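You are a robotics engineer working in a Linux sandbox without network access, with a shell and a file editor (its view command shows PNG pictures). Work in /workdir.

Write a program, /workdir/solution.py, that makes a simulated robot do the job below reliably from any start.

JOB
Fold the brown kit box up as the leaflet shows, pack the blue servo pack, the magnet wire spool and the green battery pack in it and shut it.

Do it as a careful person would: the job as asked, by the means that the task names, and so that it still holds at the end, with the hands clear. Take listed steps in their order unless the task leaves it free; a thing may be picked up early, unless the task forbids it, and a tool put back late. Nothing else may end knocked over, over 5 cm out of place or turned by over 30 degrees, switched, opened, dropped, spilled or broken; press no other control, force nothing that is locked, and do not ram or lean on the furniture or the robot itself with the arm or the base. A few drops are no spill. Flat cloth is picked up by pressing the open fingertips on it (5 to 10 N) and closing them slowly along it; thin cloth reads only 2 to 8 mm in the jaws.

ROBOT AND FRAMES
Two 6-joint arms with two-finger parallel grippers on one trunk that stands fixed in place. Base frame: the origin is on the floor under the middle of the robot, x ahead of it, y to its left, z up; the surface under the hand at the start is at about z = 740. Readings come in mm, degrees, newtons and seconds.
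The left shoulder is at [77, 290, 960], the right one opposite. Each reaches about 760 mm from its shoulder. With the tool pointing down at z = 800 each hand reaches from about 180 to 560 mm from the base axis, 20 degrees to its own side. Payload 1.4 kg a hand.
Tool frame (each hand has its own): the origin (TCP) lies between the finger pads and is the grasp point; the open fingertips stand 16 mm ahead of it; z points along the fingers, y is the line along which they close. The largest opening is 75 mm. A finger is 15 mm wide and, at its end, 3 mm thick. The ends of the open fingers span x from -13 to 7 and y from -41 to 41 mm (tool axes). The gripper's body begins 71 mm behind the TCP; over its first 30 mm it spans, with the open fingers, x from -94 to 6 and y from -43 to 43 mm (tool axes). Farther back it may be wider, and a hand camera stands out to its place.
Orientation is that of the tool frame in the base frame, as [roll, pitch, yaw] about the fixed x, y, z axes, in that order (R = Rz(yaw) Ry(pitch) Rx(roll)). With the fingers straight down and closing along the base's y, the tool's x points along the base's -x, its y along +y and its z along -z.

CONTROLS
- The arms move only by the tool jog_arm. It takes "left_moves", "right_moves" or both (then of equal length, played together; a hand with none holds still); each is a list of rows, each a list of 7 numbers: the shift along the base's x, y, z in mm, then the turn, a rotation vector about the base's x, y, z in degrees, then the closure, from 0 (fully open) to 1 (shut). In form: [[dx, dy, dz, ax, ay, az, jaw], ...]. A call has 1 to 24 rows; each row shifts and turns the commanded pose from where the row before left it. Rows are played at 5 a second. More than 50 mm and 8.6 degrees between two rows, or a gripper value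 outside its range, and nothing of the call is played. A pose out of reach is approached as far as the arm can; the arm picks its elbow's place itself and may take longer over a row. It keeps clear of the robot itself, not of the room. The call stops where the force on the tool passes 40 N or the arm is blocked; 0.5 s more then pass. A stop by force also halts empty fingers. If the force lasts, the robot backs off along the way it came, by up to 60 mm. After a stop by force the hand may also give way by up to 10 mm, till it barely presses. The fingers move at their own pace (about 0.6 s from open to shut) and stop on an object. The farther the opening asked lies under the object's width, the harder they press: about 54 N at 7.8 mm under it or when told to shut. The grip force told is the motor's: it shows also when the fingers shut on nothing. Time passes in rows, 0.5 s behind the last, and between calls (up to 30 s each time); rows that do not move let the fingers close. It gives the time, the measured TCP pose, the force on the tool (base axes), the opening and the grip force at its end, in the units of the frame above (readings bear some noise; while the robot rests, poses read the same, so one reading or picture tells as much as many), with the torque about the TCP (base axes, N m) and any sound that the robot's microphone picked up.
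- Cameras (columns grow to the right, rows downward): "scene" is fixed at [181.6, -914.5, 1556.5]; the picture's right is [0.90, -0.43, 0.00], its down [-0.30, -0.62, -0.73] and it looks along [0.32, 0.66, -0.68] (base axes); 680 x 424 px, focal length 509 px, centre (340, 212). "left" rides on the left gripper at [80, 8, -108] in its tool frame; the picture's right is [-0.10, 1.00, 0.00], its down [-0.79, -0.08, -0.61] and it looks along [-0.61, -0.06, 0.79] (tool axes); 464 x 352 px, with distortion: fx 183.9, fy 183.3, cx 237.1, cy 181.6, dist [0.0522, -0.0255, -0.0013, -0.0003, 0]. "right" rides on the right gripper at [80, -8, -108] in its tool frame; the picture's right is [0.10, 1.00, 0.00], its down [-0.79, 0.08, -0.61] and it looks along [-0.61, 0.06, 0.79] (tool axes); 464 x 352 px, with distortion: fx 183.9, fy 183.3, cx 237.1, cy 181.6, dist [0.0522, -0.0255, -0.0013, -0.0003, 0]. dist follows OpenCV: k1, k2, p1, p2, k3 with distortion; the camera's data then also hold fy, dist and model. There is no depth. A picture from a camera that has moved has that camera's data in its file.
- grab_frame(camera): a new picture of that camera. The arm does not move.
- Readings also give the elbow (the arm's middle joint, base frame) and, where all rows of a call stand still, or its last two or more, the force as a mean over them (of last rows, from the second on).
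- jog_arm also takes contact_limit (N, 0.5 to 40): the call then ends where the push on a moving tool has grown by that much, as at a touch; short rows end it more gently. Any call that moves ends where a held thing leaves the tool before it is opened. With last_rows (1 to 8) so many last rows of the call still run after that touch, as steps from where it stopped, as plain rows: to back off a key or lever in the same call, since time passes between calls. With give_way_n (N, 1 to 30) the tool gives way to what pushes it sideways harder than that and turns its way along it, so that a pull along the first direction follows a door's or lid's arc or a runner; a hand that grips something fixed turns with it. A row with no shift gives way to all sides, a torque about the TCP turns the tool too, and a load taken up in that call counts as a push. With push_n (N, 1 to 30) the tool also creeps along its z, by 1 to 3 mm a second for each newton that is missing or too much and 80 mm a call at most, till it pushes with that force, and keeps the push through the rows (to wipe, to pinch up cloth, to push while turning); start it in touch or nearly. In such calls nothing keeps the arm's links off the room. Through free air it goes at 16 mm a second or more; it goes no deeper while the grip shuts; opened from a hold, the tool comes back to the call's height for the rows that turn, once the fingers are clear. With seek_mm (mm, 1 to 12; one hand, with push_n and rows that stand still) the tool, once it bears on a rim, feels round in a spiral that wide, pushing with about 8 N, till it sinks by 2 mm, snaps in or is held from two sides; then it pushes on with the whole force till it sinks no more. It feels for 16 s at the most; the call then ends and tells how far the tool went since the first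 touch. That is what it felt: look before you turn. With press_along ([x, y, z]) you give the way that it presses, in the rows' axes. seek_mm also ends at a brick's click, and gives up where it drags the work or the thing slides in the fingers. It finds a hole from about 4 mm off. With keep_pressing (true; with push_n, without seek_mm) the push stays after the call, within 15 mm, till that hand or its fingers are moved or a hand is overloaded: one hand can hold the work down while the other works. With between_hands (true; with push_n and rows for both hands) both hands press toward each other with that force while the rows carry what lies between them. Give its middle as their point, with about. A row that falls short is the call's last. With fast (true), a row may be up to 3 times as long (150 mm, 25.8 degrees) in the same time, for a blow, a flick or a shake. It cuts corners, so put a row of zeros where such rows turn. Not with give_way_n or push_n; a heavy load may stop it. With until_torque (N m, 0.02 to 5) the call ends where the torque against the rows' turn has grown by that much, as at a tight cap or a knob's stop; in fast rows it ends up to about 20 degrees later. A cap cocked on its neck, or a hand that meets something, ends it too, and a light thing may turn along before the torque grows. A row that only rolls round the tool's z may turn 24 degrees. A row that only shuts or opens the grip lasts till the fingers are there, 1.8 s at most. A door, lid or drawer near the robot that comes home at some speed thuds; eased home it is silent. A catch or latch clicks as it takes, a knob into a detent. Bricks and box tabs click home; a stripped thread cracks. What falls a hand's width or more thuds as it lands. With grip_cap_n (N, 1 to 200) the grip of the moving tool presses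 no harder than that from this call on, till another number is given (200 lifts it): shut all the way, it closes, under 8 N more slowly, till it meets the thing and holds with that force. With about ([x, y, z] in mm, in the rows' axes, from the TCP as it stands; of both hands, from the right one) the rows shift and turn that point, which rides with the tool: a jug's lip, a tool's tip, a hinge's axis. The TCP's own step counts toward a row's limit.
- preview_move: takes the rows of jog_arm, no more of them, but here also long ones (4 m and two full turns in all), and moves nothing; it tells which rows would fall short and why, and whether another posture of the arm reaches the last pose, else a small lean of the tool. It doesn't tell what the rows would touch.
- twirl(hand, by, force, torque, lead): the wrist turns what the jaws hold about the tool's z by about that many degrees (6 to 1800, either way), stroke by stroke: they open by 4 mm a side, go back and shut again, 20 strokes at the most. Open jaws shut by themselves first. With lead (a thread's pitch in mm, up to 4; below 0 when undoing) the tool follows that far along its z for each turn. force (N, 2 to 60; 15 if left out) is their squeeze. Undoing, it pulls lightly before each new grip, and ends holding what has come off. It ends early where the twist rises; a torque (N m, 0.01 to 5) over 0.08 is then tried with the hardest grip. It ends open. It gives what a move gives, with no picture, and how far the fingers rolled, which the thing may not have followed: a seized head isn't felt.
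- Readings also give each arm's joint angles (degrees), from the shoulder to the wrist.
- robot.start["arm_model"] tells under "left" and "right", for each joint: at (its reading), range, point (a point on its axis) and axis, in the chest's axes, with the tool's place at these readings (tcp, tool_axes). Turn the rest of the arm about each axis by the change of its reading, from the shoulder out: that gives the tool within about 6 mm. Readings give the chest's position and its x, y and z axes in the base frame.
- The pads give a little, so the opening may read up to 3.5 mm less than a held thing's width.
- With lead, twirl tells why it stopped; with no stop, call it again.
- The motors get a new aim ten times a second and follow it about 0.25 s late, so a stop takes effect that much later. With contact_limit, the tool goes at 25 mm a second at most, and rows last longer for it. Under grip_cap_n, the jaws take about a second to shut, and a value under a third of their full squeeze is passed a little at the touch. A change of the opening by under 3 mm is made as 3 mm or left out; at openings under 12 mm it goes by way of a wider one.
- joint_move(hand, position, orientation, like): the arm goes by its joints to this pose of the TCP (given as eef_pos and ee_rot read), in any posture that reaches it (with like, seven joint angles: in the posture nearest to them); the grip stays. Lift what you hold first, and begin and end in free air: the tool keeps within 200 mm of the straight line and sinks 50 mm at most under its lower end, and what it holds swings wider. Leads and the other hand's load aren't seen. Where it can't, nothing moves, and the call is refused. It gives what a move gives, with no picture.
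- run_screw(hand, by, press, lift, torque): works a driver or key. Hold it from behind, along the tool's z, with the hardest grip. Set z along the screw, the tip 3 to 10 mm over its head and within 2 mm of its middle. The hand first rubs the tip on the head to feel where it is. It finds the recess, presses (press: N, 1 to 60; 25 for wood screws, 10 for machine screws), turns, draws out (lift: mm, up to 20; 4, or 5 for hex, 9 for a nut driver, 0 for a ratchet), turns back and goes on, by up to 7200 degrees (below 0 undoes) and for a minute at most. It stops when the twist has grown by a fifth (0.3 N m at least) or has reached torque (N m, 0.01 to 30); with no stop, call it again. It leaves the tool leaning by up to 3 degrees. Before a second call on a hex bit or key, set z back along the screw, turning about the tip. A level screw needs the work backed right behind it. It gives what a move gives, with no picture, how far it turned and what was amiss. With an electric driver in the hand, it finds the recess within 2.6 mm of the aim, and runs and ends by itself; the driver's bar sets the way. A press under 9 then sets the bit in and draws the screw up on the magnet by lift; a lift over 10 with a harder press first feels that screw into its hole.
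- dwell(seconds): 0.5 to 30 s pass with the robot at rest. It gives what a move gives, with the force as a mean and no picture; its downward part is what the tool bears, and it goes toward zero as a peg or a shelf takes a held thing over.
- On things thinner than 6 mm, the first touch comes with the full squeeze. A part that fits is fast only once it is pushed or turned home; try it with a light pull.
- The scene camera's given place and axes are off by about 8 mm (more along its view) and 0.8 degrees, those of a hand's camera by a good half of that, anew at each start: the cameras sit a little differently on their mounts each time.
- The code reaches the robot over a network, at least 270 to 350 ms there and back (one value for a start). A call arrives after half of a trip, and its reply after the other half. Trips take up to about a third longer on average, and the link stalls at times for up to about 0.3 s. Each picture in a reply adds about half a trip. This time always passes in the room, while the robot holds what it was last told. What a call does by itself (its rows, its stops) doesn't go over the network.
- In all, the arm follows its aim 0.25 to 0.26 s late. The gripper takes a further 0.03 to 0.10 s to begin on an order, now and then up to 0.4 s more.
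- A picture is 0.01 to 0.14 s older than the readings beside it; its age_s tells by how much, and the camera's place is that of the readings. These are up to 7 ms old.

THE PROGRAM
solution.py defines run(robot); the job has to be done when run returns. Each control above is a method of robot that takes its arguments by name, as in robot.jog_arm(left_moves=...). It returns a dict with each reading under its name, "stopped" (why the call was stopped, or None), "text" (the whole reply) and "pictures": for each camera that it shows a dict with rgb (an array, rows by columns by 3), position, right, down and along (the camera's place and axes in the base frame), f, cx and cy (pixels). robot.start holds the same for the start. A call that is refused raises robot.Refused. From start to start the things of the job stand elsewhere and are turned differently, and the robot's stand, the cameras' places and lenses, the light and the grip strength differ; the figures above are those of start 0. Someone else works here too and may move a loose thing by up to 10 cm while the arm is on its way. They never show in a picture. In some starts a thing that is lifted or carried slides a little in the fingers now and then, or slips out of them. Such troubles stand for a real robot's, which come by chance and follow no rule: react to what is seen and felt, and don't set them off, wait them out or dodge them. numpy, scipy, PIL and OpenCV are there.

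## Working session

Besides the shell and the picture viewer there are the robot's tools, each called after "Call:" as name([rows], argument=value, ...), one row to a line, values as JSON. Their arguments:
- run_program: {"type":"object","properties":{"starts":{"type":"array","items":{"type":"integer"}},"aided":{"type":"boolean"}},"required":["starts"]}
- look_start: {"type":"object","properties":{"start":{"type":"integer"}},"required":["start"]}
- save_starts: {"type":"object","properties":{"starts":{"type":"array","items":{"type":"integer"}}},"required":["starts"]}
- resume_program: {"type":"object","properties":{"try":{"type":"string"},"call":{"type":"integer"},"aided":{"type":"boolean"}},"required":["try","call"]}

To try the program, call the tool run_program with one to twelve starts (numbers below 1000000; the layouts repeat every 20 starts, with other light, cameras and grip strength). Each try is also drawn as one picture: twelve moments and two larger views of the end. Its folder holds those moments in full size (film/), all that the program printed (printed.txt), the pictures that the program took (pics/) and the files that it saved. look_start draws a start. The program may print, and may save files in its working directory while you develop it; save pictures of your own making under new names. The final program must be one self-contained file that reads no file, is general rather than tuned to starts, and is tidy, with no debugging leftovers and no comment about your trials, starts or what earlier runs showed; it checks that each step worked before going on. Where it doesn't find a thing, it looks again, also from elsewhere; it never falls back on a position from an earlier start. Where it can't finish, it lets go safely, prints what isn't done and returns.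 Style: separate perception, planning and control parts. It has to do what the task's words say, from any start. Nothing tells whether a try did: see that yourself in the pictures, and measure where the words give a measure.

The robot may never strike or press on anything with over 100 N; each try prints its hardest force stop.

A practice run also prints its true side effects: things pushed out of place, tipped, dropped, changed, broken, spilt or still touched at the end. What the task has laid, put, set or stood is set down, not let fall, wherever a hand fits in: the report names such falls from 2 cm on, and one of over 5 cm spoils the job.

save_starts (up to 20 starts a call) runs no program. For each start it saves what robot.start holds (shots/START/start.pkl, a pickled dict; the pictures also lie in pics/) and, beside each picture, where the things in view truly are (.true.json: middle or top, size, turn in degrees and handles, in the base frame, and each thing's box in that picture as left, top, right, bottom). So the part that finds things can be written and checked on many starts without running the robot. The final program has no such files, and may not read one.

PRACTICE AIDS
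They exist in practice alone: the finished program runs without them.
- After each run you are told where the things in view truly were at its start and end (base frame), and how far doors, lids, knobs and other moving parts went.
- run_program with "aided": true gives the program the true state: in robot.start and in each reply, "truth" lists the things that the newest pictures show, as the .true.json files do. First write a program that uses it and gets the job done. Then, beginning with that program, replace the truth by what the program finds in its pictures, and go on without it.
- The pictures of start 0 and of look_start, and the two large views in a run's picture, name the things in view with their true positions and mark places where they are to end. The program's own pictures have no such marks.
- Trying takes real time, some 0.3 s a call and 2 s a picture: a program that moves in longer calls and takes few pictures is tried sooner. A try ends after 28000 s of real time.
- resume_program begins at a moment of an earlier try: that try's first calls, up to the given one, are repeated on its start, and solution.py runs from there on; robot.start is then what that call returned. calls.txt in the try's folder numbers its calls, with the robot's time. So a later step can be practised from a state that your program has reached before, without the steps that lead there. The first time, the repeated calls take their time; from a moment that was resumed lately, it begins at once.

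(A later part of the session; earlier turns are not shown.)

```bash
cd /workdir; cat src/d1_sight.py src/d2_fit.py
```

```text
# =====================================================================================================
# Perception: pictures and their colours
# =====================================================================================================

def chroma(rgb):
    """Warmth and greenness of colours, whatever their brightness."""
    r, g, b = np.moveaxis(np.log(rgb + 6.0), -1, 0)
    return np.stack([r - b, g - (r + b) / 2], -1)


def sample(image, pixels):
    """An image's values at a stack of pixel places; 0 outside of it."""
    flat = np.clip(pixels, -9, 9999).reshape(-1, 2).astype(np.float32)
    padded = np.vstack([flat, np.zeros((-len(flat) % 512, 2), np.float32)]).reshape(-1, 512, 2)
    values = cv2.remap(image, padded, None, cv2.INTER_LINEAR) if len(flat) else np.zeros((0, 0) + image.shape[2:])
    return values.reshape(-1, *image.shape[2:])[:len(flat)].reshape(pixels.shape[:-1] + image.shape[2:])


@dataclass
class Eye:
    """A camera's place and its axes (right, down, along)."""
    place: np.ndarray
    axes: np.ndarray

    def to_base(self, frame):
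        return Eye(frame.to_base(self.place), frame.axes @ self.axes)

    def from_base(self, frame):
        return Eye(frame.from_base(self.place), frame.axes.T @ self.axes)

    def moved(self, twist, pivot=ZERO):
        """Shifted and turned about a pivot by a stack of six-vectors."""
        spin = turn(twist[..., 3:])
        return Eye(pivot + twist[..., :3] + apply(spin, self.place - pivot), spin @ self.axes)


class Picture:
    """A picture with its lens.  After tint, card and table tell how far a pixel looks like either."""

    def __init__(self, data):
        self.rgb = cv2.GaussianBlur(np.asarray(data["rgb"], np.float32), (0, 0), 0.7)
        self.light = np.log(self.rgb.mean(-1) + 6)
        self.chroma = chroma(self.rgb)
        self.focal, self.centre = vec(data["f"], data.get("fy", data["f"])), vec(data["cx"], data["cy"])
        self.distortion = vec(*data.get("dist", [0] * 5))
        axes = Rotation.from_matrix(vec(data["right"], data["down"], data["along"]).T).as_matrix()
        self.eye = Eye(vec(*data["position"]), axes)
        self.card = self.table = self.clear = None

    def project(self, eye, points):
        """Pixel places of points; what lies behind the camera comes out far outside of the picture."""
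        local = (points - eye.place[..., None, :]) @ eye.axes
        x, y = np.moveaxis(local[..., :2] / np.maximum(local[..., 2:], 1), -1, 0)
        square = np.minimum(x * x + y * y, 3)
        k1, k2, p1, p2, k3 = self.distortion
        scale = 1 + square * (k1 + square * (k2 + square * k3)) + 2 * p1 * y + 2 * p2 * x
        return np.stack([x * scale + p2 * square, y * scale + p1 * square], -1) * self.focal + self.centre

    def tint(self, palette):
        way = palette.card - palette.table
        off = self.chroma - palette.table
        warmth = off @ way / (way @ way)
        astray = np.abs(off @ vec(-way[1], way[0])) / (way @ way)
        dark = self.light < palette.light - 0.55
        self.card = (ramp(warmth, 0.15, 0.85) * ramp(astray - 0.1 * warmth, 0.3, 0.18) * ramp(warmth, 2.6, 2.1)).astype(np.float32)
        self.table = (ramp(np.abs(warmth), 0.85, 0.15) * ramp(astray, 0.3, 0.18) * ~dark).astype(np.float32)
        hand = cv2.morphologyEx((dark & (np.abs(warmth - 0.15) < 0.75) & (astray < 0.3)).astype(np.uint8), cv2.MORPH_OPEN, np.ones((9, 9)))
        self.clear = 1 - cv2.dilate(hand, np.ones((7, 7))).astype(np.float32)
        return self


def ramp(value, low, high):
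    return np.clip((value - low) / (high - low), 0, 1)


@dataclass
class Palette:
    """How one camera shows the table and the card, and how bright the card is."""
    table: np.ndarray
    card: np.ndarray
    light: float

    @classmethod
    def learn(cls, pictures):
        """From the work place: the table is the brightest thing there, and the card the commonest warm one."""
        spots = np.stack(np.meshgrid(np.arange(240, 620, 6.0), np.arange(-260, 260, 6.0), [TABLE_Z]), -1).reshape(-1, 3)
        colours = np.vstack([sample(picture.rgb, picture.project(picture.eye, spots)) for picture in pictures])
        colours = colours[colours.min(-1) > 0]
        light, hue = np.log(colours.mean(-1) + 6), chroma(colours)
        table = np.median(hue[colours[:, 2] >= np.percentile(colours[:, 2], 75)], 0)
        off = hue - table
        warm = (off[:, 0] > 0.3) & (off[:, 0] < 1.2) & (np.abs(off[:, 1]) < 0.2) & (light > np.percentile(light, 90) - 1)
        if warm.sum() < 50:
            raise Failed("no card is in view")
        return cls(table, np.median(hue[warm], 0), np.median(light[warm]))


# =====================================================================================================
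# Perception: the box in a picture
# =====================================================================================================

KNOWN = 4.0    # a fold that is known to within this many degrees helps to place the box
ALL_PANELS = list(range(len(PANELS)))


class Edges:
    """The rim points of a shape that a camera sees.  Those with no card behind them make the outline."""

    def __init__(self, picture, eye, shape, panels):
        keep = np.isin(RIMS.panel, panels) & ((RIMS.crease == 0) | (np.abs(shape.angles[RIMS.crease]) > 25))
        panel, flat, crease, slot, end = RIMS.panel[keep], RIMS.place[keep], RIMS.crease[keep] > 0, RIMS.slot[keep], RIMS.slot_end[keep]
        axes, middle = shape.axes[panel], shape.place(panel, flat)
        outward, along = apply(axes, RIMS.normal[keep]), apply(axes, RIMS.along[keep])
        across = np.cross(along, middle - eye.place)
        across *= (np.sign((across * outward).sum(-1)) / norm(across))[:, None]
        slant = (across * axes[..., 2]).sum(-1)
        face = np.sign(slant)[:, None] * CARD / 2 * Z
        behind = shape.first_hit(eye.place, shape.place(panel, flat + face) + 4 * across, panel)
        outline = (behind > 1000) & ~slot & ~end
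        hidden = shape.first_hit(eye.place, middle, panel) < np.where(crease, -5, -1)
        flat = flat + face * outline[:, None]
        points = shape.place(panel, flat)
        pixels = picture.project(eye, points)
        run, aside = (picture.project(eye, points + way) - pixels for way in (along, across))
        normal = run[:, ::-1] * vec(1, -1) / np.maximum(norm(run), 1e-6)[:, None]
        scale = (aside * normal).sum(-1)
        band = 1.2 + CARD / 2 * np.abs(scale) * np.where(slot, 1, np.abs(slant) * ~crease)
        weight = np.minimum(norm(run), 1) * np.select([end, outline | slot, crease], [2.5, 1, 0.3], 0.7)
        keep = ~hidden & (outline | crease | slot | end | (behind > 6))
        self.panel, self.flat, self.points, self.across, self.pixels, self.normal, self.band, self.weight, self.outline, self.slot, self.end = (
            values[keep] for values in (panel, flat, points, across, pixels, normal * np.sign(scale)[:, None], band, weight, outline, slot, end))

    def profiles(self, picture, offsets):
        """How well the picture shows each edge at these offsets (-1 to 1), and whether that place can be seen."""
        def at(image, beside):
            return sample(image, self.pixels[:, None] + self.normal[:, None] * (offsets + beside)[..., None])

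        band, outline, slot, end = (values[:, None] for values in (self.band, self.outline, self.slot, self.end))
        border = np.maximum(at(picture.card, -1.5) - at(picture.card, 1.5),
                            (at(picture.table, 1.5) - at(picture.table, -1.5)) * at(picture.card, -2 * band))
        before, on, after = (at(picture.light, way * band) for way in (-1, 0, 1))
        on_card = np.minimum(at(picture.card, -band - 1), at(picture.card, band + 1))
        line = np.tanh((np.abs(before - on) + np.abs(after - on)) / 0.3) * on_card
        gap = np.maximum(1 - at(picture.card, 0), np.tanh(np.abs(on - (before + after) / 2) / 0.2)) * on_card
        fit = np.select([end, outline, slot], [border, border - 0.5 * at(picture.table, -3), gap],
                        line - 0.5 * (at(picture.table, -band - 2) + at(picture.table, band + 2)))
        return fit, at(picture.clear, 0)

    def evidence(self, picture):
        fit, seen = self.profiles(picture, vec(-1, 0, 1))
        return ((fit.max(1) - 0.3) * seen[:, 1]) @ self.weight


def pose_play(eye, slide, spin, shift, tilt, pivot=None):
    """The twists of a camera that a slid box and a camera that is off its given pose can make, one per column."""
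    lever = -(eye.place if pivot is None else pivot)
    return np.column_stack([np.r_[slide * X, ZERO], np.r_[slide * Y, ZERO], np.r_[ZERO, spin * Z]]
                           + [np.r_[shift * axis, ZERO] for axis in (X, Y, Z)]
                           + [np.r_[np.cross(np.radians(tilt) * axis, lever), tilt * axis] for axis in (X, Y, Z)])


@dataclass
class Sighting:
    """The camera's pose in the box frame and the folds, how far they are in doubt, and how much of the outline
    was found where it belongs."""
    eye: Eye
    play: np.ndarray
    angles: np.ndarray
    doubts: np.ndarray
    support: float = 0.0
    match: float = 0.0

    @property
    def good(self):
        return self.match > 0.6 and self.support > 12

    def doubt_at(self, point):
        """How far a point that is fixed to the camera may be off on the table."""
        return norm((self.play[:3].T + np.cross(np.radians(self.play[3:].T), point))[:, :2].ravel())


class BoxFit:
    """Fits an expected sighting to a picture.  The unknowns count in units of their doubt: first the columns
    of the camera's play, then the folds."""

    def __init__(self, picture, expected):
        self.picture, self.expected = picture, expected
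        self.free = np.flatnonzero(expected.doubts > 0.2)
        self.twists = expected.play.shape[1]
        self.loose = [k for k in self.free if expected.doubts[k] > KNOWN]
        self.steady = sorted(set(ALL_PANELS) - {k for number in self.loose for k in carried_by(number)})
        self.start = np.zeros(self.twists + len(self.free))

    def eye(self, values):
        return self.expected.eye.moved(values[..., :self.twists] @ self.expected.play.T)

    def shape(self, values):
        angles = self.expected.angles.copy()
        angles[self.free] += self.expected.doubts[self.free] * values[self.twists:]
        return Shape(angles)

    def edges(self, values, panels=ALL_PANELS):
        return Edges(self.picture, self.eye(values), self.shape(values), panels)

    def slopes(self, values, edges):
        """How far each edge moves in the picture for a unit of each unknown."""
        moved = [self.picture.project(self.eye(step), self.shape(step).place(edges.panel, edges.flat))
                 for step in values + 0.02 * np.eye(len(values))]
        return ((moved - edges.pixels) * edges.normal).sum(-1).T / 0.02

    def align(self, values, panels, count):
        """The likeliest camera pose for the outline, found by sampling ever more narrowly."""
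        picture, edges = self.picture, self.edges(values, panels)
        points, across, weight = (column[edges.outline][::2] for column in (edges.points, edges.across, edges.weight))
        side = (picture.card - 0.5 * picture.table - 0.5 * (1 - picture.card)) * picture.clear
        random = np.random.default_rng(0)
        draws = np.vstack([values[:self.twists], 1.3 * random.normal(size=(count, self.twists))])
        for spread, margin in ((0.5, 14), (0.3, 10), (0.18, 7), (0.1, 5), (0.06, 4), (0.035, 3), (0, 2.5)):
            eyes = self.eye(draws)
            inside, outside = (sample(side, picture.project(eyes, points + way * margin * across)) for way in (-1, 1))
            merit = (np.minimum(inside, 0.3) - np.maximum(outside, -0.3) + np.maximum(inside, 0) * np.maximum(-outside, 0)) @ weight
            best = draws[np.argsort(0.3 * (draws ** 2).sum(-1) - merit)[:count // 40]]
            draws = best[random.integers(len(best), size=count // 2) // 2] + spread * random.normal(size=(count // 2, self.twists))
            draws = np.vstack([best, draws])
        return np.r_[best[0], values[self.twists:]]

    def find_folds(self, values):
        """Search each loose fold through its range, from the floor outward."""
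        values = values.copy()
        for number in self.loose:
            later = {k for other in self.loose if other > number for k in carried_by(other)}
            panels = [k for k in carried_by(number) if k not in later]
            index = self.twists + list(self.free).index(number)
            steps = np.arange(-2.6, 2.6, 2 / self.expected.doubts[number])
            merits = [self.edges(np.where(np.arange(len(values)) == index, step, values), panels).evidence(self.picture) for step in steps]
            values[index] = steps[np.argmax(merits - 0.5 * steps ** 2)]
        return values

    def polish(self, values, panels, reaches):
        """Draw the edges onto the nearest ones in the picture."""
        for reach in reaches:
            edges = self.edges(values, panels)
            offsets = np.arange(-reach, reach + 0.1, 0.5)
            fit, seen = edges.profiles(self.picture, offsets)
            peak = (np.maximum(fit, 0) * seen * np.exp(-0.5 * (offsets / reach) ** 2)) ** 6
            peak *= np.abs(offsets - offsets[peak.argmax(1), None]) <= 2
            offset = peak @ offsets / (peak.sum(1) + 1e-12)
            found = (fit * seen).max(1) > 0.35
            slopes, change = self.slopes(values, edges), 0 * values
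            for _ in range(4):
                weight = 0.3 * edges.weight * found / (1 + ((slopes @ change - offset) / (reach / 2.5)) ** 2)
                change = np.linalg.solve(slopes.T @ (weight[:, None] * slopes) + np.eye(len(values)), slopes.T @ (weight * offset) - values)
            values = values + change
        return values

    def sighting(self, values, foreseen=False):
        """What is known at these values; if foreseen, what would be known with all edges found."""
        edges = self.edges(values)
        fit, seen = edges.profiles(self.picture, vec(-1.5, -0.75, 0, 0.75, 1.5))
        due = edges.weight * (seen.min(1) > 0.9)
        found = due * (foreseen | (fit.max(1) > 0.35))
        slopes = self.slopes(values, edges)
        spread = np.linalg.inv(slopes.T @ (0.1 * found[:, None] * slopes) + np.eye(len(values)))
        doubts = self.expected.doubts.copy()
        doubts[self.free] *= np.sqrt(np.diag(spread)[self.twists:])
        play = self.expected.play @ np.linalg.cholesky(spread[:self.twists, :self.twists])
        support = found @ edges.outline
        return Sighting(self.eye(values), play, self.shape(values).angles, doubts, support, support / max(due @ edges.outline, 1))

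    def solve(self, count=600):
        """Try several ways to begin, and keep the fit that explains the picture best."""
        starts = [self.polish(self.align(self.start, self.steady, count), self.steady, (5, 3))]
        if self.loose:
            guess = self.find_folds(self.start)
            starts += [self.align(self.start, ALL_PANELS, count), self.align(guess, ALL_PANELS, count), self.polish(guess, ALL_PANELS, (7, 5))]
        fits = [self.polish(self.find_folds(values), ALL_PANELS, (5, 4, 3, 2.5)) for values in starts]
        return self.sighting(max(fits, key=lambda values: self.edges(values).evidence(self.picture) - 0.5 * values @ values))
```

```bash
cd /workdir; cat src/e_plan.py
```

```text
# =====================================================================================================
# Planning: where and how the hands stand for a step
# =====================================================================================================

FINGERTIP = vec(4, 0, 16)
FULL_GAP = 75.0
HOVER = 72.0           # height at which a fingertip clears the walls
AMPLE_ROOM = 24.0
MOST_LEAD = 110.0      # the robot takes an aim much farther from the tool than this for a blocked arm
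HANDS = ("left", "right")


def other_hand(hand):
    return "left" if hand == "right" else "right"


@dataclass
class Pose:
    """A point of the hand at a place (box frame), where it pushes with a force."""
    place: np.ndarray
    axes: np.ndarray
    point: np.ndarray
    gap: float = 0.0
    force: np.ndarray = None

    @property
    def push(self):
        return ZERO if self.force is None else self.force

    def raised(self, height):
        return Pose(self.place * vec(1, 1, 0) + height * Z, self.axes, self.point, self.gap)


@dataclass
class Stance:
    """A hand, the values chosen for its step, the room that is left, and the balls that its arm passes through."""
    hand: str
    values: tuple
    room: float
    balls: np.ndarray


def finger_point(axes, direction, gap):
    """The tip (tool frame) of the finger that stands on this side of the hand."""
    side = np.sign(np.sum(axes[..., 1] * direction, -1))
    return FINGERTIP + side[..., None] * Y * gap / 2


def finger_outline(gap):
    """Points on the wedge-shaped fingers, in the tool frame, leaving out the very tips."""
    return vec(*[(7 - share * 1.15 * h, side * (gap / 2 + back * (3 + 0.36 * h)), 16 - h)
                 for h in (14, 28, 42, 56, 70, 85) for share in (0, 0.5, 1) for side in (-1, 1) for back in (0, 1)])


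def room_to_blocks(points, radii, blocks):
    """Clearance of clouds of balls from the table and from blocks (x0, x1, y0, y1, top) that stand on it."""
    room = (points[..., 2] - radii).min(-1)
    for x0, x1, y0, y1, top in blocks:
        beyond = np.stack([np.maximum(x0 - points[..., 0], points[..., 0] - x1),
                           np.maximum(y0 - points[..., 1], points[..., 1] - y1), points[..., 2] - top], -1)
        room = np.minimum(room, (norm(np.maximum(beyond, 0)) + np.minimum(beyond.max(-1), 0) - radii).min(-1))
    return 2 * room + 12


def assess(hand, frame, pose, blocks=()):
    """The room that a pose leaves, and the balls that outline the arm as it is aimed and as it stands."""
    tcp = pose.place - apply(pose.axes, pose.point)
    q, room = solve_joints(hand, frame.to_base(tcp), frame.axes @ pose.axes)
    aim = q + deflection(hand, q, frame.to_base(pose.place), apply(frame.axes, pose.push))
    balls = ball_centres(hand, np.stack([aim, q]))
    fingers = tcp[..., None, :] + apply(pose.axes[..., None, :, :], finger_outline(pose.gap))
    lead = norm(tcp_pose(hand, aim)[0] - frame.to_base(tcp))
    rooms = [room + 10, joint_room(aim), *room_to_shelf(balls), AMPLE_ROOM + (MOST_LEAD - 15 - lead) / 4,
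             room_to_blocks(fingers, 0, blocks),
             room_to_blocks(frame.from_base(balls[1][..., BEHIND_FINGERS, :]), BALLS[BEHIND_FINGERS, 4], blocks)]
    return np.min(rooms, 0), balls


def search(rate, low, high, rounds=4):
    """The best values within bounds, by repeated sampling; rate gives (room, cost) for a stack of values."""
    random = np.random.default_rng(0)
    count = 20 + 20 * len(low)
    values = random.uniform(low, high, (2 * count, len(low)))
    for _ in range(rounds):
        room, cost = rate(values)
        merit = np.minimum(room, AMPLE_ROOM) - cost
        order = np.argsort(-merit)[:count // 8]
        best = values[order]
        values = np.vstack([best, np.clip(best[random.integers(len(best) // 2, size=count)]
                                          + random.normal(size=(count, len(low))) * 0.7 * best.std(0), low, high)])
    return best[0], room[order[0]], merit[order[0]]


def choose(frame, poses, ranges, kinds=(0,), hands=HANDS, blocks=(), avoid=None):
    """The stance with the most room.  poses(kind, *values) lists the poses of the step; each value has a range
    (least, best, most, the room that it is worth to stay at the best)."""
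    low, best, high, worth = vec(*ranges).T

    def rate(hand, kind, values):
        room, balls = zip(*[assess(hand, frame, pose, blocks) for pose in poses(kind, *values.T)])
        if avoid is not None:
            room += tuple(room_between(own, other[:, None]).min(0) for own in balls for other in avoid)
        cost = (worth * ((values - best) / np.maximum(high - best, best - low)) ** 2).sum(-1)
        return np.min(room, 0), cost

    options = [(*search(lambda values: rate(hand, kind, values), low, high), hand, kind) for hand in hands for kind in kinds]
    values, room, _, hand, kind = max(options, key=lambda option: option[2])
    values = (kind, *map(np.asarray, values))
    return Stance(hand, values, room, np.array([assess(hand, frame, pose)[1] for pose in poses(*values)]))


def scaled(v, share):
    return np.asarray(share)[..., None] * v


@dataclass(frozen=True)
class Crease:
    """A crease that is folded from the flat.  spot is its middle, out points along the flap."""
    panel: str
    spot: np.ndarray
    out: np.ndarray
    length: float
    half_span: float
    overfold: float
    light_grip: float = 8.0
    firm_grip: float = 16.0

    @property
    def along(self):
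        return np.cross(Z, self.out)

    def radial(self, angle):
        return self.out * cos(angle) + Z * sin(angle)

    def normal(self, angle):
        return Z * cos(angle) - self.out * sin(angle)

    def pose(self, facing, slide, roll, inside, lean, gap, force=None):
        """The jaws across the crease, the inner fingertip on the card, the hand leant the way that the flap folds."""
        axes = turn(self.out, roll) @ tool_axes(heading(self.along) + facing)
        place = self.spot - inside * self.out + scaled(self.along, slide) + CARD * Z
        return Pose(place, turn(-self.along, lean) @ axes, finger_point(axes, -self.out, gap), gap, force)

    def poses(self, *values):
        inside = FULL_GAP - 8 - self.length
        return [self.pose(*values, inside, 0, FULL_GAP).raised(HOVER), self.pose(*values, inside, 0, FULL_GAP, -24 * Z - 6 * self.out),
                self.pose(*values, 10, 40, 50, -22 * Z - 6 * self.out), self.pose(*values, inside + 10, 47, 25, -14 * Z)]

    def plan(self, frame, blocks=()):
        return choose(frame, self.poses, [(-self.half_span, 0, self.half_span, 1), (-28, 0, 28, 7)], (0, 180), blocks=blocks)


EAR_OVERFOLD = 166.0


@dataclass(frozen=True)
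class Ear:
    """An ear of a standing side wall; side and end tell at which corner of the box."""
    panel: str
    side: int
    end: int

    def pose(self, facing, head_start, angle, wall=86.0, gap=0.0):
        """The ear between the fingers.  The hand may begin turned ahead of the ear, to spare its wrist."""
        sense = self.side * self.end
        tilt = turn(self.side * Y, 90 - wall)
        away = self.end * facing > 0
        place = vec(0, self.end * 71.2, 29) + apply(turn(Z, sense * angle), self.end * (42 if away else 50) * Y)
        axes = tool_axes(facing + sense * np.maximum(min(angle, 158), head_start))
        return Pose(vec(self.side * 84, 0, 0) + apply(tilt, place), tilt @ axes, FINGERTIP, gap)

    def poses(self, *values):
        return [self.pose(*values, 0).raised(HOVER)] + [self.pose(*values, angle) for angle in (0, 45, 75, 105, 135, EAR_OVERFOLD)]

    def plan(self, frame, hand):
        return choose(frame, self.poses, [(0, 0, 45, 10)], (90, -90), [hand])


class Roll:
    """The front wall is raised by one finger, and the other takes the creased inner wall down over the ears."""
    crease = Crease("front wall", vec(0, 74.5, CARD / 2), Y, 52, 12, 90)
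    lean = 38.0

    def pose(self, facing, slide, roll, place, lean, gap, force=None):
        axes = turn(Y, roll) @ tool_axes(facing)
        return Pose(place + scaled(X, slide), turn(-X, lean) @ axes, finger_point(axes, Y, gap), gap, force)

    def raising(self, values, angle, extra=0.0):
        c = self.crease
        corner = c.spot + c.length * c.radial(angle) - CARD / 2 * c.normal(angle)
        overlap = min(max(corner[2] - 1, 0) / cos(self.lean), 21)
        force = (np.interp(angle, (20, 50, 80), (3.5, 4, 5.5)) + extra) * c.normal(angle) - np.interp(angle, (20, 65), (5, 1)) * c.radial(angle)
        return self.pose(*values, corner - overlap * c.radial(max(angle, 90 - self.lean)), self.lean, FULL_GAP, force)

    def beside(self, values, angle):
        pose = self.raising(values, angle)
        return Pose(pose.place + np.interp(angle, (0, 30), (32, 14)) * Y, pose.axes, pose.point, pose.gap)

    def tucking(self, values, share, extra=0.0):
        out, height, lean, gap, push, down = (np.interp(share, range(7), steps) for steps in (
            (84, 83, 81, 78, 76.5, 76, 76), (31, 30, 29, 27, 20, 10, 9), (self.lean, self.lean, 20, 0, 0, 0, 10),
            (FULL_GAP, 54, 46, 35, 26, 24, 9), (5, 4, 3, 3, 3, 2, 0), (0, 1, 5, 7, 5, 2, 0)))
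        return self.pose(*values, vec(0, out, height), lean, gap, -(push + extra) * Y - down * Z)

    def poses(self, *values):
        return [self.beside(values, 0).raised(HOVER), self.beside(values, 0), self.raising(values, 0), self.raising(values, 50),
                self.tucking(values, 1), self.tucking(values, 5)]

    def plan(self, frame, blocks=()):
        return choose(frame, self.poses, [(-10, 0, 10, 4), (-20, 0, 20, 10)], (0, 180), blocks=blocks)


class Lid:
    """The back wall and the lid.  angle is the sum of their folds; the back wall stops at a right angle."""

    @staticmethod
    def radial(angle):
        return vec(0, -cos(angle), sin(angle))

    @staticmethod
    def normal(angle):
        return vec(0, sin(angle), cos(angle))

    def corner(self, angle):
        wall = min(max(angle - 8, 0.8 * angle), 90)
        return vec(0, -74.5, CARD / 2) + 49.2 * self.radial(wall) + 139 * self.radial(angle)

    def lifting(self, values, angle, gap=0.0):
        """The standing flap between the jaws."""
        facing, slide = values
        lean = min(angle, 24)
        force = (1.0 * self.normal(angle) + 3.0 * self.radial(angle)) * (angle > 0)
        return Pose(self.corner(angle) + 16 * self.normal(lean) + scaled(X, slide), turn(-X, lean) @ tool_axes(facing), FINGERTIP, gap, force)

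    def pushing(self, values, angle, clear=0.0):
        """The lid's front corner between the open jaws, with the hind finger on its outside."""
        facing, slide = values
        lean, overlap, gap = (np.interp(angle, (52, 110, 156), steps) for steps in ((-38, -30, -16), (25, 25, 48), (75, 75, 68)))
        axes = turn(-X, lean) @ tool_axes(facing)
        place = self.corner(angle) - overlap * self.radial(max(angle, 52)) - (CARD / 2 + clear) * self.normal(max(angle, 52))
        return Pose(place + scaled(X, slide), axes, finger_point(axes, -Y, gap), gap, 1.5 * self.normal(angle) * (clear == 0))

    def tucking(self, values, angle, flap, down, lift, force):
        """The fore finger on the flap, this far down from its crease, and the hind finger by lift above the lid."""
        facing, slide = values
        corner = self.corner(angle)
        fore = corner + down * self.radial(angle + flap) - CARD / 2 * self.normal(angle + flap)
        span = fore - (corner - 44 * self.radial(angle) - (CARD / 2 + lift) * self.normal(angle))
        axes = turn(-X, np.degrees(np.arctan2(-span[2], span[1]))) @ tool_axes(facing)
        return Pose(fore + scaled(X, slide), axes, finger_point(axes, Y, norm(span)), norm(span), force)

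    def pressing(self, values, angle, force=ZERO):
        facing, slide = values
        axes = turn(X, 8) @ tool_axes(facing)
        place = self.corner(angle) - 40 * self.radial(angle) - CARD / 2 * self.normal(angle)
        return Pose(place + scaled(X, slide), axes, finger_point(axes, -Y, 60), 60, 2 * self.normal(angle) + force)

    def plan(self, frame, poses):
        return choose(frame, lambda *values: poses(values), [(-35, 0, 35, 4)], (0, 180), ["right"])


@dataclass(frozen=True)
class Part:
    """A thing to be packed: its length, width and height, and its place and heading in the box."""
    name: str
    size: tuple
    berth: tuple
    round: bool = False

    def span(self, facing):
        return self.size[0] if facing % 180 else self.size[1]

    def grip(self, place, yaw, lean, cross, gap):
        """The jaws astride the part.  The hand leans about the line of closing, and a little across it."""
        ahead = apply(turn(Z, yaw), -X)
        axes = turn(ahead, cross) @ tool_axes(yaw) @ turn(Y, -lean)
        tips = place - scaled(ahead, 8 * np.tan(np.radians(lean - 25))) + scaled(Z, 4 + gap / 2 * np.abs(sin(cross)))
        return Pose(tips, axes, FINGERTIP, gap)

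    def taking(self, place, yaw, facing, lean, cross, spin):
        gap = min(self.span(facing) + 24, FULL_GAP)
        return self.grip(place, yaw + facing + spin, lean, cross, gap)

    def plan_taking(self, place, yaw, blocks, hands=HANDS, most_lean=52):
        def poses(*values):
            pose = self.taking(place, yaw, *values)
            return [pose.raised(HOVER), pose]

        spin = 180 if self.round else 6
        ranges = [(-25, 0, most_lean, 8), (-7, 0, 7, 8), (-spin, 0, spin, 0 if self.round else 3)]
        stance = choose(BASE, poses, ranges, (0,) if self.round else (0, 180), hands, blocks)
        if stance.room < 10 and not self.round:
            lengthwise = choose(BASE, poses, ranges, (90, 270), hands, blocks)
            stance = max(stance, lengthwise, key=lambda option: option.room)
        return stance

    def laying(self, lean, facing, spin):
        return self.grip(vec(*self.berth[:2], CARD), self.berth[2] + facing + spin, lean, np.array(0.0), self.size[1] + 9)

    def plan_laying(self, frame, hand, lean, blocks):
        def poses(*values):
            pose = self.laying(lean, *values)
            return [pose.raised(HOVER), pose]

        spin = 90 if self.round else 5
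        return choose(frame, poses, [(-spin, 0, spin, 4)], (0, 180), [hand], blocks)


def front_grip(facing, slide, lean, gap=0.0, force=None):
    """The rolled front wall between the jaws."""
    return Pose(vec(0, 71.2, 26) + scaled(X, slide), turn(Y, lean) @ tool_axes(facing), FINGERTIP, gap, force)


@dataclass(frozen=True)
class Hold:
    """Where the shut fingers may press the card down: within spread of a spot."""
    spot: np.ndarray
    spread: tuple
    force: float

    def poses(self, _, x, y, yaw, lean_x, lean_y):
        pose = Pose(self.spot + scaled(X, x) + scaled(Y, y) + CARD * Z, tool_axes(yaw, scaled(X, lean_x) + scaled(Y, lean_y)),
                    FINGERTIP, 0, -self.force * Z)
        return [pose.raised(HOVER), pose]

    def plan(self, frame, works, blocks=()):
        ranges = [(-s, 0, s, 3) for s in self.spread] + [(-170, 0, 170, 1), (-28, 0, 28, 4), (-28, 0, 28, 4)]
        return choose(frame, self.poses, ranges, hands=[other_hand(works[0].hand)], blocks=blocks,
                      avoid=np.vstack([work.balls for work in works]))


def plan_route(hand, start, goal, other, via):
    """Joint way points from start to goal that keep clear of the other arm's balls; None if there are none."""
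    floor = min(tcp_pose(hand, q)[0][2] for q in (start, goal)) - 15
    best, best_room = None, -np.inf
    for points in [[start, goal]] + [[start, q, goal] for q in via]:
        q = np.vstack([np.linspace(a, b, 12)[1:-1] for a, b in zip(points, points[1:])])
        balls = ball_centres(hand, q)
        room = min(room_between(balls, other).min(), room_to_shelf(balls).min(),
                   2 * (tcp_pose(hand, q)[0][:, 2].min() - floor) + 10)
        if room > best_room:
            best, best_room = points[1:], room
        if room > 12:
            break
    return best if best_room > -3 else None
```

```bash
cd /workdir; cat src/f_ctrl.py src/g_job.py
```

```text
# =====================================================================================================
# Control: soft arms that are steered by a place and a force
# =====================================================================================================

REST = {"left": (vec(290, 345, 925), tool_axes(0)), "right": (vec(290, -345, 925), tool_axes(0))}
SHORTFALL_LIMIT = 15.0


class Stopped(Exception):
    """The robot ended a move early or could not follow it."""


class Arm:
    """Collects the rows of one arm.  Places, axes and forces are given in self.frame, the box frame as this
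    arm's own camera last saw it.  The aim is set off from the goal by what friction and the force take."""

    def __init__(self, rig, hand):
        self.rig, self.hand = rig, hand
        self.frame = BASE
        self.point = FINGERTIP
        self.gap = FULL_GAP
        self.lag_up, self.lag_down = JOINT_FRICTION.copy(), -JOINT_FRICTION
        self.take_up()

    def take_up(self, command=None):
        """Start anew from the measured pose."""
        self.position, self.axes = self.measured()
        self.command = command or (self.position, self.axes)
        self.q = solve_joints(self.hand, self.position, self.axes)[0]
        self.lag = solve_joints(self.hand, *self.command)[0] - self.q
        self.force, self.torque, self.rows, self.unsure = ZERO, ZERO, [], False

    def measured(self):
        reading = self.rig.reading
        axes = Rotation.from_euler("xyz", reading[self.hand + "_ee_rot"], degrees=True).as_matrix()
        return vec(*reading[self.hand + "_eef_pos"]), axes

    @property
    def tip(self):
        position, axes = self.measured()
        return self.frame.from_base(position + axes @ self.point)

    @property
    def attitude(self):
        return self.frame.axes.T @ self.measured()[1]

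    @property
    def goal(self):
        return self.frame.from_base(self.position + self.axes @ self.point)

    @property
    def width(self):
        return self.rig.reading[self.hand + "_gripper_width"]

    @property
    def felt(self):
        return self.frame.axes.T @ vec(*self.rig.reading[self.hand + "_contact_force"])

    def move(self, place=None, axes=None, force=None, gap=None, point=None, torque=None, rows=None, step=25.0):
        """Take the working point straight to a place while all else (the torque is in N mm) changes evenly."""
        start = (self.position + self.axes @ self.point, self.force, self.torque, self.point, self.gap)
        end = (None if place is None else self.frame.to_base(place), None if force is None else self.frame.axes @ force,
               None if torque is None else self.frame.axes @ torque, point, gap)
        change = [0 * a if b is None else b - a for a, b in zip(start, end)]
        axes0, spin = self.axes, ZERO if axes is None else turn_of(self.frame.axes @ axes @ self.axes.T)
        rows = rows or int(np.ceil(max(norm(change[0]) / step, norm(spin) / 6, norm(change[1]) / 8, 1)))
        for share in np.arange(1, rows + 1) / rows:
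            place, self.force, self.torque, self.point, self.gap = (a + share * b for a, b in zip(start, change))
            self.axes = turn(spin, share) @ axes0
            self.position = place - self.axes @ self.point
            self.add_row(solve_joints(self.hand, self.position, self.axes)[0])
        return self

    def go(self, pose, **options):
        return self.move(pose.place, pose.axes, **{"force": pose.push, "gap": pose.gap, "point": pose.point, **options})

    def jaws(self, gap):
        """From the next row on, ask for this opening."""
        self.gap = float(np.clip(gap, 0, FULL_GAP))
        return self

    def shift(self, way, **options):
        return self.move(self.goal + way, **options)

    def glide(self, q):
        """Go to a posture by the joints."""
        start = self.q
        position, axes = tcp_pose(self.hand, q)
        rows = int(np.ceil(max(norm(position - self.position) / 34, np.abs(q - start).max() / 7.5, 1)))
        for share in np.arange(1, rows + 1) / rows:
            self.add_row(start + (q - start) * share)
        self.position, self.axes = position, axes
        return self

    def wait(self, rows):
        return self.move(rows=rows)

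    def add_row(self, q):
        self.lag = np.clip(self.lag + 6 * (q - self.q), self.lag_down, self.lag_up)
        self.q = q
        push = deflection(self.hand, q, self.position + self.axes @ self.point, self.force, self.torque)
        lead = norm(tcp_pose(self.hand, q + self.lag + push)[0] - tcp_pose(self.hand, q)[0])
        self.rows.append((*tcp_pose(self.hand, q + self.lag + push * min(1, MOST_LEAD / (lead + 1))), np.clip(1 - self.gap / FULL_GAP, 0, 1)))

    def learn_friction(self):
        """After a free move, fit the allowance for friction and sag to where the joints came to rest."""
        lag = self.q + self.lag - solve_joints(self.hand, *self.measured())[0]
        up, down = self.lag >= self.lag_up - 1e-6, self.lag <= self.lag_down + 1e-6
        miss = np.clip(np.where(up, lag - self.lag_up, np.where(down, lag - self.lag_down, 0)), -1, 1)
        self.lag_down = self.lag_down + np.where(down, 0.7, 0.25) * miss
        self.lag_up = np.maximum(self.lag_up + np.where(up, 0.7, 0.25) * miss, self.lag_down + 0.2)


class Rig:
    """The two arms and their link to the robot."""

    def __init__(self, robot):
        self.robot, self.reading = robot, robot.start
        self.arms = {hand: Arm(self, hand) for hand in SHOULDER}

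    def __getitem__(self, hand):
        return self.arms[hand]

    def line_up(self):
        """Let the arm with fewer rows wait, so that the next rows of both begin together."""
        count = max(len(arm.rows) for arm in self.arms.values())
        for arm in self.arms.values():
            arm.rows += [arm.rows[-1] if arm.rows else (*arm.command, 1 - arm.gap / FULL_GAP)] * (count - len(arm.rows))

    def play(self, settle=False, **options):
        """Send the collected rows; with settle, the arms end at rest in free air.  Card that slips along the
        fingers makes the robot stop as if it had lost a thing; the rest of the rows is then sent again."""
        arms = [arm for arm in self.arms.values() if arm.rows]
        count = max([len(arm.rows) + 2 * settle for arm in arms], default=0)
        aims = [{arm.hand: arm.rows[min(k, len(arm.rows) - 1)] for arm in arms} for k in range(count)]
        for arm in arms:
            arm.rows = []
        while aims:
            moves, reached = self.cut_rows(aims)
            self.reading = self.robot.jog_arm(**{hand + "_moves": rows for hand, rows in moves.items()}, **options)
            stop = self.reading["stopped"]
            if stop and "left the tool" not in stop:
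                for arm in arms:
                    arm.take_up()
                raise Stopped(stop)
            for arm in arms:
                arm.command = arm.measured() if stop else arm.command
                self.check_reach(arm)
            row = re.search(r"row (\d+)", stop or "")
            aims = aims[reached[int(row.group(1)) - 1]:] if row else aims[reached[-1] + 1:]
        for arm in arms:
            if settle and not arm.force.any() and not arm.unsure:
                arm.learn_friction()

    def cut_rows(self, aims):
        """The rows of one call, and for each row the number of the aim that it leads to."""
        moves, reached = {hand: [] for hand in aims[0]}, []
        for k, aim in enumerate(aims):
            steps = {hand: (position - self[hand].command[0], turn_of(axes @ self[hand].command[1].T), closure)
                     for hand, (position, axes, closure) in aim.items()}
            parts = int(np.ceil(max(1, *[max(norm(way) / 49, norm(spin) / 8.5) for way, spin, _ in steps.values()])))
            if len(reached) + parts > 24:
                break
            reached += [k] * parts
            for hand, (way, spin, closure) in steps.items():
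                moves[hand] += [[float(v) for v in (*way / parts, *spin / parts, closure)]] * parts
                self[hand].command = aim[hand][:2]
        return moves, reached

    def check_reach(self, arm):
        notes = [str(note) for key, note in self.reading.items() if key.startswith(arm.hand + " hand out of reach")]
        if notes:
            arm.unsure = True
            if max(map(float, re.findall(r"short by ([\d.]+) mm", notes[0])), default=0) > SHORTFALL_LIMIT:
                raise Stopped("the %s hand fell short: %s" % (arm.hand, notes[0]))

    def pin_command(self, arm):
        """Make the robot's commanded pose known again; the arm has to be in free air."""
        position, axes = arm.measured()
        position = position + 5 * Z
        orientation = Rotation.from_matrix(axes).as_euler("xyz", degrees=True)
        self.reading = self.robot.joint_move(hand=arm.hand, position=position.tolist(), orientation=orientation.tolist())
        arm.take_up((position, axes))

    def travel(self, arm, pose):
        """Carry a hand through free air to a pose in its frame, around the other arm."""
        if arm.unsure:
            self.pin_command(arm)
        arm.point, arm.gap = pose.point, pose.gap
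        goal, room = solve_joints(arm.hand, arm.frame.to_base(pose.place - pose.axes @ pose.point), arm.frame.axes @ pose.axes)
        other = self[other_hand(arm.hand)]
        balls = ball_centres(other.hand, solve_joints(other.hand, *other.command)[0])
        rest = solve_joints(arm.hand, *REST[arm.hand])[0]
        middle = (arm.q + goal) / 2
        via = [middle + vec(0, -10, 0, 10, 0, 0), (middle + rest) / 2, np.r_[(goal + rest)[:3] / 2, goal[3:]], rest]
        route = plan_route(arm.hand, arm.q, goal, balls, via)
        if room < -8 or route is None:
            raise Stopped("the %s hand finds no way to its place" % arm.hand)
        for q in route:
            arm.glide(q)
        self.play(settle=True)

    def rest(self, *arms):
        for arm in arms:
            position, axes = REST[arm.hand]
            self.travel(arm, Pose(arm.frame.from_base(position), arm.frame.axes.T @ axes, ZERO, FULL_GAP))


# =====================================================================================================
# The steps of the job
# =====================================================================================================

FAR_SIDE = Crease("far side", vec(84, 0, 0), X, 49.5, 45, 149, 8, 26)
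NEAR_SIDE = Crease("near side", vec(-84, 0, 0), -X, 49.5, 45, 149, 8, 26)
FAR_WING = Crease("far wing", vec(79.5, -208, 0), X, 41.5, 18, 172, 8, 16)
NEAR_WING = Crease("near wing", vec(-79.5, -208, 0), -X, 41.5, 18, 172, 8, 16)
FLAP = Crease("flap", vec(0, -262.7, 0), -Y, 40, 35, 168, 8, 16)
TOP = Crease("wall top", vec(0, 123.7, 0), Y, 52.3, 12, 155, 6, 14)
EARS = [Ear("far front ear", 1, 1), Ear("near front ear", -1, 1), Ear("far back ear", 1, -1), Ear("near back ear", -1, -1)]
PARTS = [Part("green battery pack", (60, 32, 22), (40, 0, 90)), Part("blue servo pack", (66, 44, 24), (-30, -30, 0)),
         Part("magnet wire spool", (48, 48, 23), (-22, 28, 90), True)]
PRESS = 20.0
SLOW = False


def lifting_path(c, inside, start, steep):
    """Angles, leans and openings that lift a flap between a planted fingertip and the other finger's pad, with its
    edge sticking to the pad, until the hand can lean no farther or the flap stands steep to the jaws."""
    angle = np.arange(start, 170.0)
    x, z = inside + c.length * cos(angle), c.length * sin(angle)
    gap = np.sqrt(np.maximum(x * x + z * z - z[0] ** 2, 1))
    lean = np.degrees(np.arctan2(z, x) - np.arctan2(z[0], gap))
    count = max(np.argmax((lean > 45) | (angle - lean > steep)), 1)
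    return angle[:count], lean[:count], gap[:count]


def bending_path(c, inside, start, first_lean):
    """The same for pushing a steep flap over by closing the jaws."""
    angle = np.linspace(start, c.overfold, 40)
    lean = np.linspace(first_lean, 42, 40)
    between = angle - lean
    on_pad = inside * cos(lean) + c.length * cos(between) + CARD * sin(between)
    on_tip = (inside * sin(angle) + CARD) / np.maximum(sin(between), 0.3)
    return angle, lean, np.minimum.accumulate(np.where(between < 90, on_pad, on_tip))


def in_rows(path):
    """A path's values at even steps that the hand can follow."""
    _, leans, gaps = path
    way = np.cumsum(np.maximum(np.diff(leans, prepend=leans[0]) / 4, -np.diff(gaps, prepend=gaps[0]) / 4))
    return [[np.interp(step, way, values) for values in path] for step in np.linspace(0, way[-1], int(way[-1]) + 2)[1:]]


class Hands:
    """What the hands can do with the card."""

    def __init__(self, rig):
        self.rig = rig

    def press_down(self, hand, pose):
        arm = self.rig[hand]
        self.rig.travel(arm, pose.raised(HOVER))
        arm.move(pose.place + 22 * Z).move(pose.place, step=10).move(force=pose.push)
        self.rig.play()
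        return arm

    def withdraw(self, *arms):
        for arm in arms:
            arm.move(force=ZERO, torque=ZERO).shift(max(HOVER - arm.goal[2], 10) * Z)
            self.rig.play()

    def pinch_up(self, c, stance, start, bend):
        """One stroke on a flap that stands at the angle start; with bend it is pushed right over."""
        rig, arm = self.rig, self.rig[stance.hand]
        reach = max(c.length * cos(start), 0) + CARD * sin(start)
        inside = 10 if start < 8 else min(FULL_GAP - 8 - reach, c.length, 38 if c is TOP else 99)
        lifting = lifting_path(c, inside, start, 55 if bend else 70)
        angle, lean, gap = (values[0] for values in lifting)
        at = lambda lean, gap, force=None: c.pose(*stance.values, inside, lean, gap, force)
        wide = min(inside + reach + 10, FULL_GAP)
        flat = start < 8
        landing = at(-2 * flat, wide)
        arm.go(landing.raised(max(arm.goal[2], 20))).go(landing.raised(15)).go(landing, step=7).wait(1)
        arm.move(force=-PRESS * Z - 3 * c.out, torque=5 * flat * wide * c.along)
        arm.jaws(gap - 6).move(point=at(0, gap).point, rows=4)
        rig.play(grip_cap_n=16)
        slope = np.degrees(np.arcsin(arm.attitude[2, 1])) * np.sign(arm.attitude[:, 1] @ c.out)
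        DEV(c.panel, 'start %.0f inside %.0f found %.1f slope %.0f to %.0f/%.0f' % (start, inside, arm.width - gap, slope, lifting[0][-1], lifting[1][-1]), WATCH())
        arm.move(torque=-330 * c.along, rows=1)
        for k, (angle, lean, gap) in enumerate(in_rows(lifting)):
            arm.go(at(lean + slope * (1 - lean / 60), gap, -PRESS * Z - 3 * c.out), gap=max(gap - 12, 0), rows=1)
            if SLOW and k % 3 == 2: rig.play(grip_cap_n=c.light_grip); DEV('      %.0f/%.0f w%.0f/%.0f' % (angle, lean, arm.width, gap), WATCH())
        arm.wait(1)
        rig.play(grip_cap_n=c.light_grip)
        DEV('   lifted', 'w%.0f/%.0f' % (arm.width, gap), WATCH())
        if bend:
            for angle, lean, gap in in_rows(bending_path(c, inside, angle, lean)):
                arm.go(at(lean + slope * (1 - lean / 60), gap, -PRESS * Z - 3 * c.out), gap=min(gap - 2, arm.gap), rows=1)
            arm.wait(8)
            rig.play(grip_cap_n=c.firm_grip)
            DEV('   bent', 'w%.0f/%.0f' % (arm.width, gap), rig.reading[arm.hand + '_finger_force'], WATCH())
        rest = 0.62 * (angle - 13)
        gap = min(inside + max(c.length * cos(rest), 0) + 12, FULL_GAP)
        arm.go(at(lean * 0.8, max(arm.width + 7, gap - 15), -9 * Z), torque=ZERO, rows=3)
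        arm.go(at(6, gap).raised(8), rows=5).go(at(0, gap).raised(HOVER))
        rig.play(settle=True, grip_cap_n=200)

    def fold_ear(self, ear, stance, wall, start):
        rig, arm = self.rig, self.rig[stance.hand]
        head_start = max(float(stance.values[1]), start)
        fork = 22 + 0.45 * (head_start - start)
        at = lambda angle, wall=86.0, gap=0.0: ear.pose(*stance.values, angle, wall, gap)
        above = at(start, 88, fork)
        above.place = at(start, wall).place + ear.side * 2 * X
        arm.go(above.raised(60)).go(above, step=14)
        arm.go(at((start + head_start) / 2, 86, fork / 3), rows=2).go(at(head_start), rows=2).wait(2)
        rig.play(grip_cap_n=25)
        DEV(ear.panel, arm, WATCH())
        for angle in np.linspace(head_start, EAR_OVERFOLD, int((EAR_OVERFOLD - head_start) / 7.5) + 2)[1:]:
            arm.go(at(angle), rows=1)
        arm.wait(4)
        rig.play()
        DEV('   over', arm, WATCH())
        for angle in np.linspace(EAR_OVERFOLD, 92, 10)[1:]:
            arm.go(at(angle), rows=1)
        arm.go(at(90, 85, 26), rows=2).go(at(90, 87, 26).raised(HOVER - 5))
        rig.play(grip_cap_n=200)
        DEV('   done', WATCH())

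    def roll_over(self, stance, start):
        rig, arm, roll, values = self.rig, self.rig[stance.hand], Roll(), stance.values
        first = roll.raising(values, start)
        beside = roll.beside(values, start)
        arm.go(beside.raised(max(beside.place[2], 25))).move(first.place + 10 * Y, step=8).go(first, force=-4 * Y - 2 * Z, rows=3)
        rig.play()
        DEV('roll', arm, WATCH())
        extra, angle = 0.0, start
        for aim in (45, 62, 74):
            for angle in np.linspace(angle, aim, int(abs(aim - angle) / 6) + 2)[1:]:
                arm.go(roll.raising(values, angle, extra), rows=1)
            rig.play()
            extra += np.clip(0.15 * (arm.goal - arm.tip) @ roll.crease.normal(angle), -1.5, 1.5)
            DEV('%.0f extra %.1f' % (angle, extra), arm, WATCH())
        rig.robot.grab_frame(camera=arm.hand)
        for share, rows in ((1, 4), (1.5, 3), (2, 3), (2.5, 3), (3, 3), (3.5, 3), (4, 3), (5, 3), (5.3, 2), (5.6, 2), (6, 2)):
            arm.go(roll.tucking(values, share, extra * (share < 4)), rows=rows)
            rig.play(grip_cap_n=200); DEV(share, arm, rig.reading[arm.hand + '_finger_force'], WATCH())
        arm.move(gap=0, rows=2)
        rig.play(); DEV('shut', arm, rig.reading[arm.hand + '_finger_force'], WATCH())
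        rig.robot.grab_frame(camera=arm.hand)
        arm.go(roll.tucking(values, 5), gap=0, point=arm.point, rows=3)
        rig.play(); DEV('upright', arm, WATCH())
        arm.move(force=ZERO, rows=2).move(gap=24, rows=3).shift(60 * Z)
        rig.play(); DEV('released', WATCH())
```

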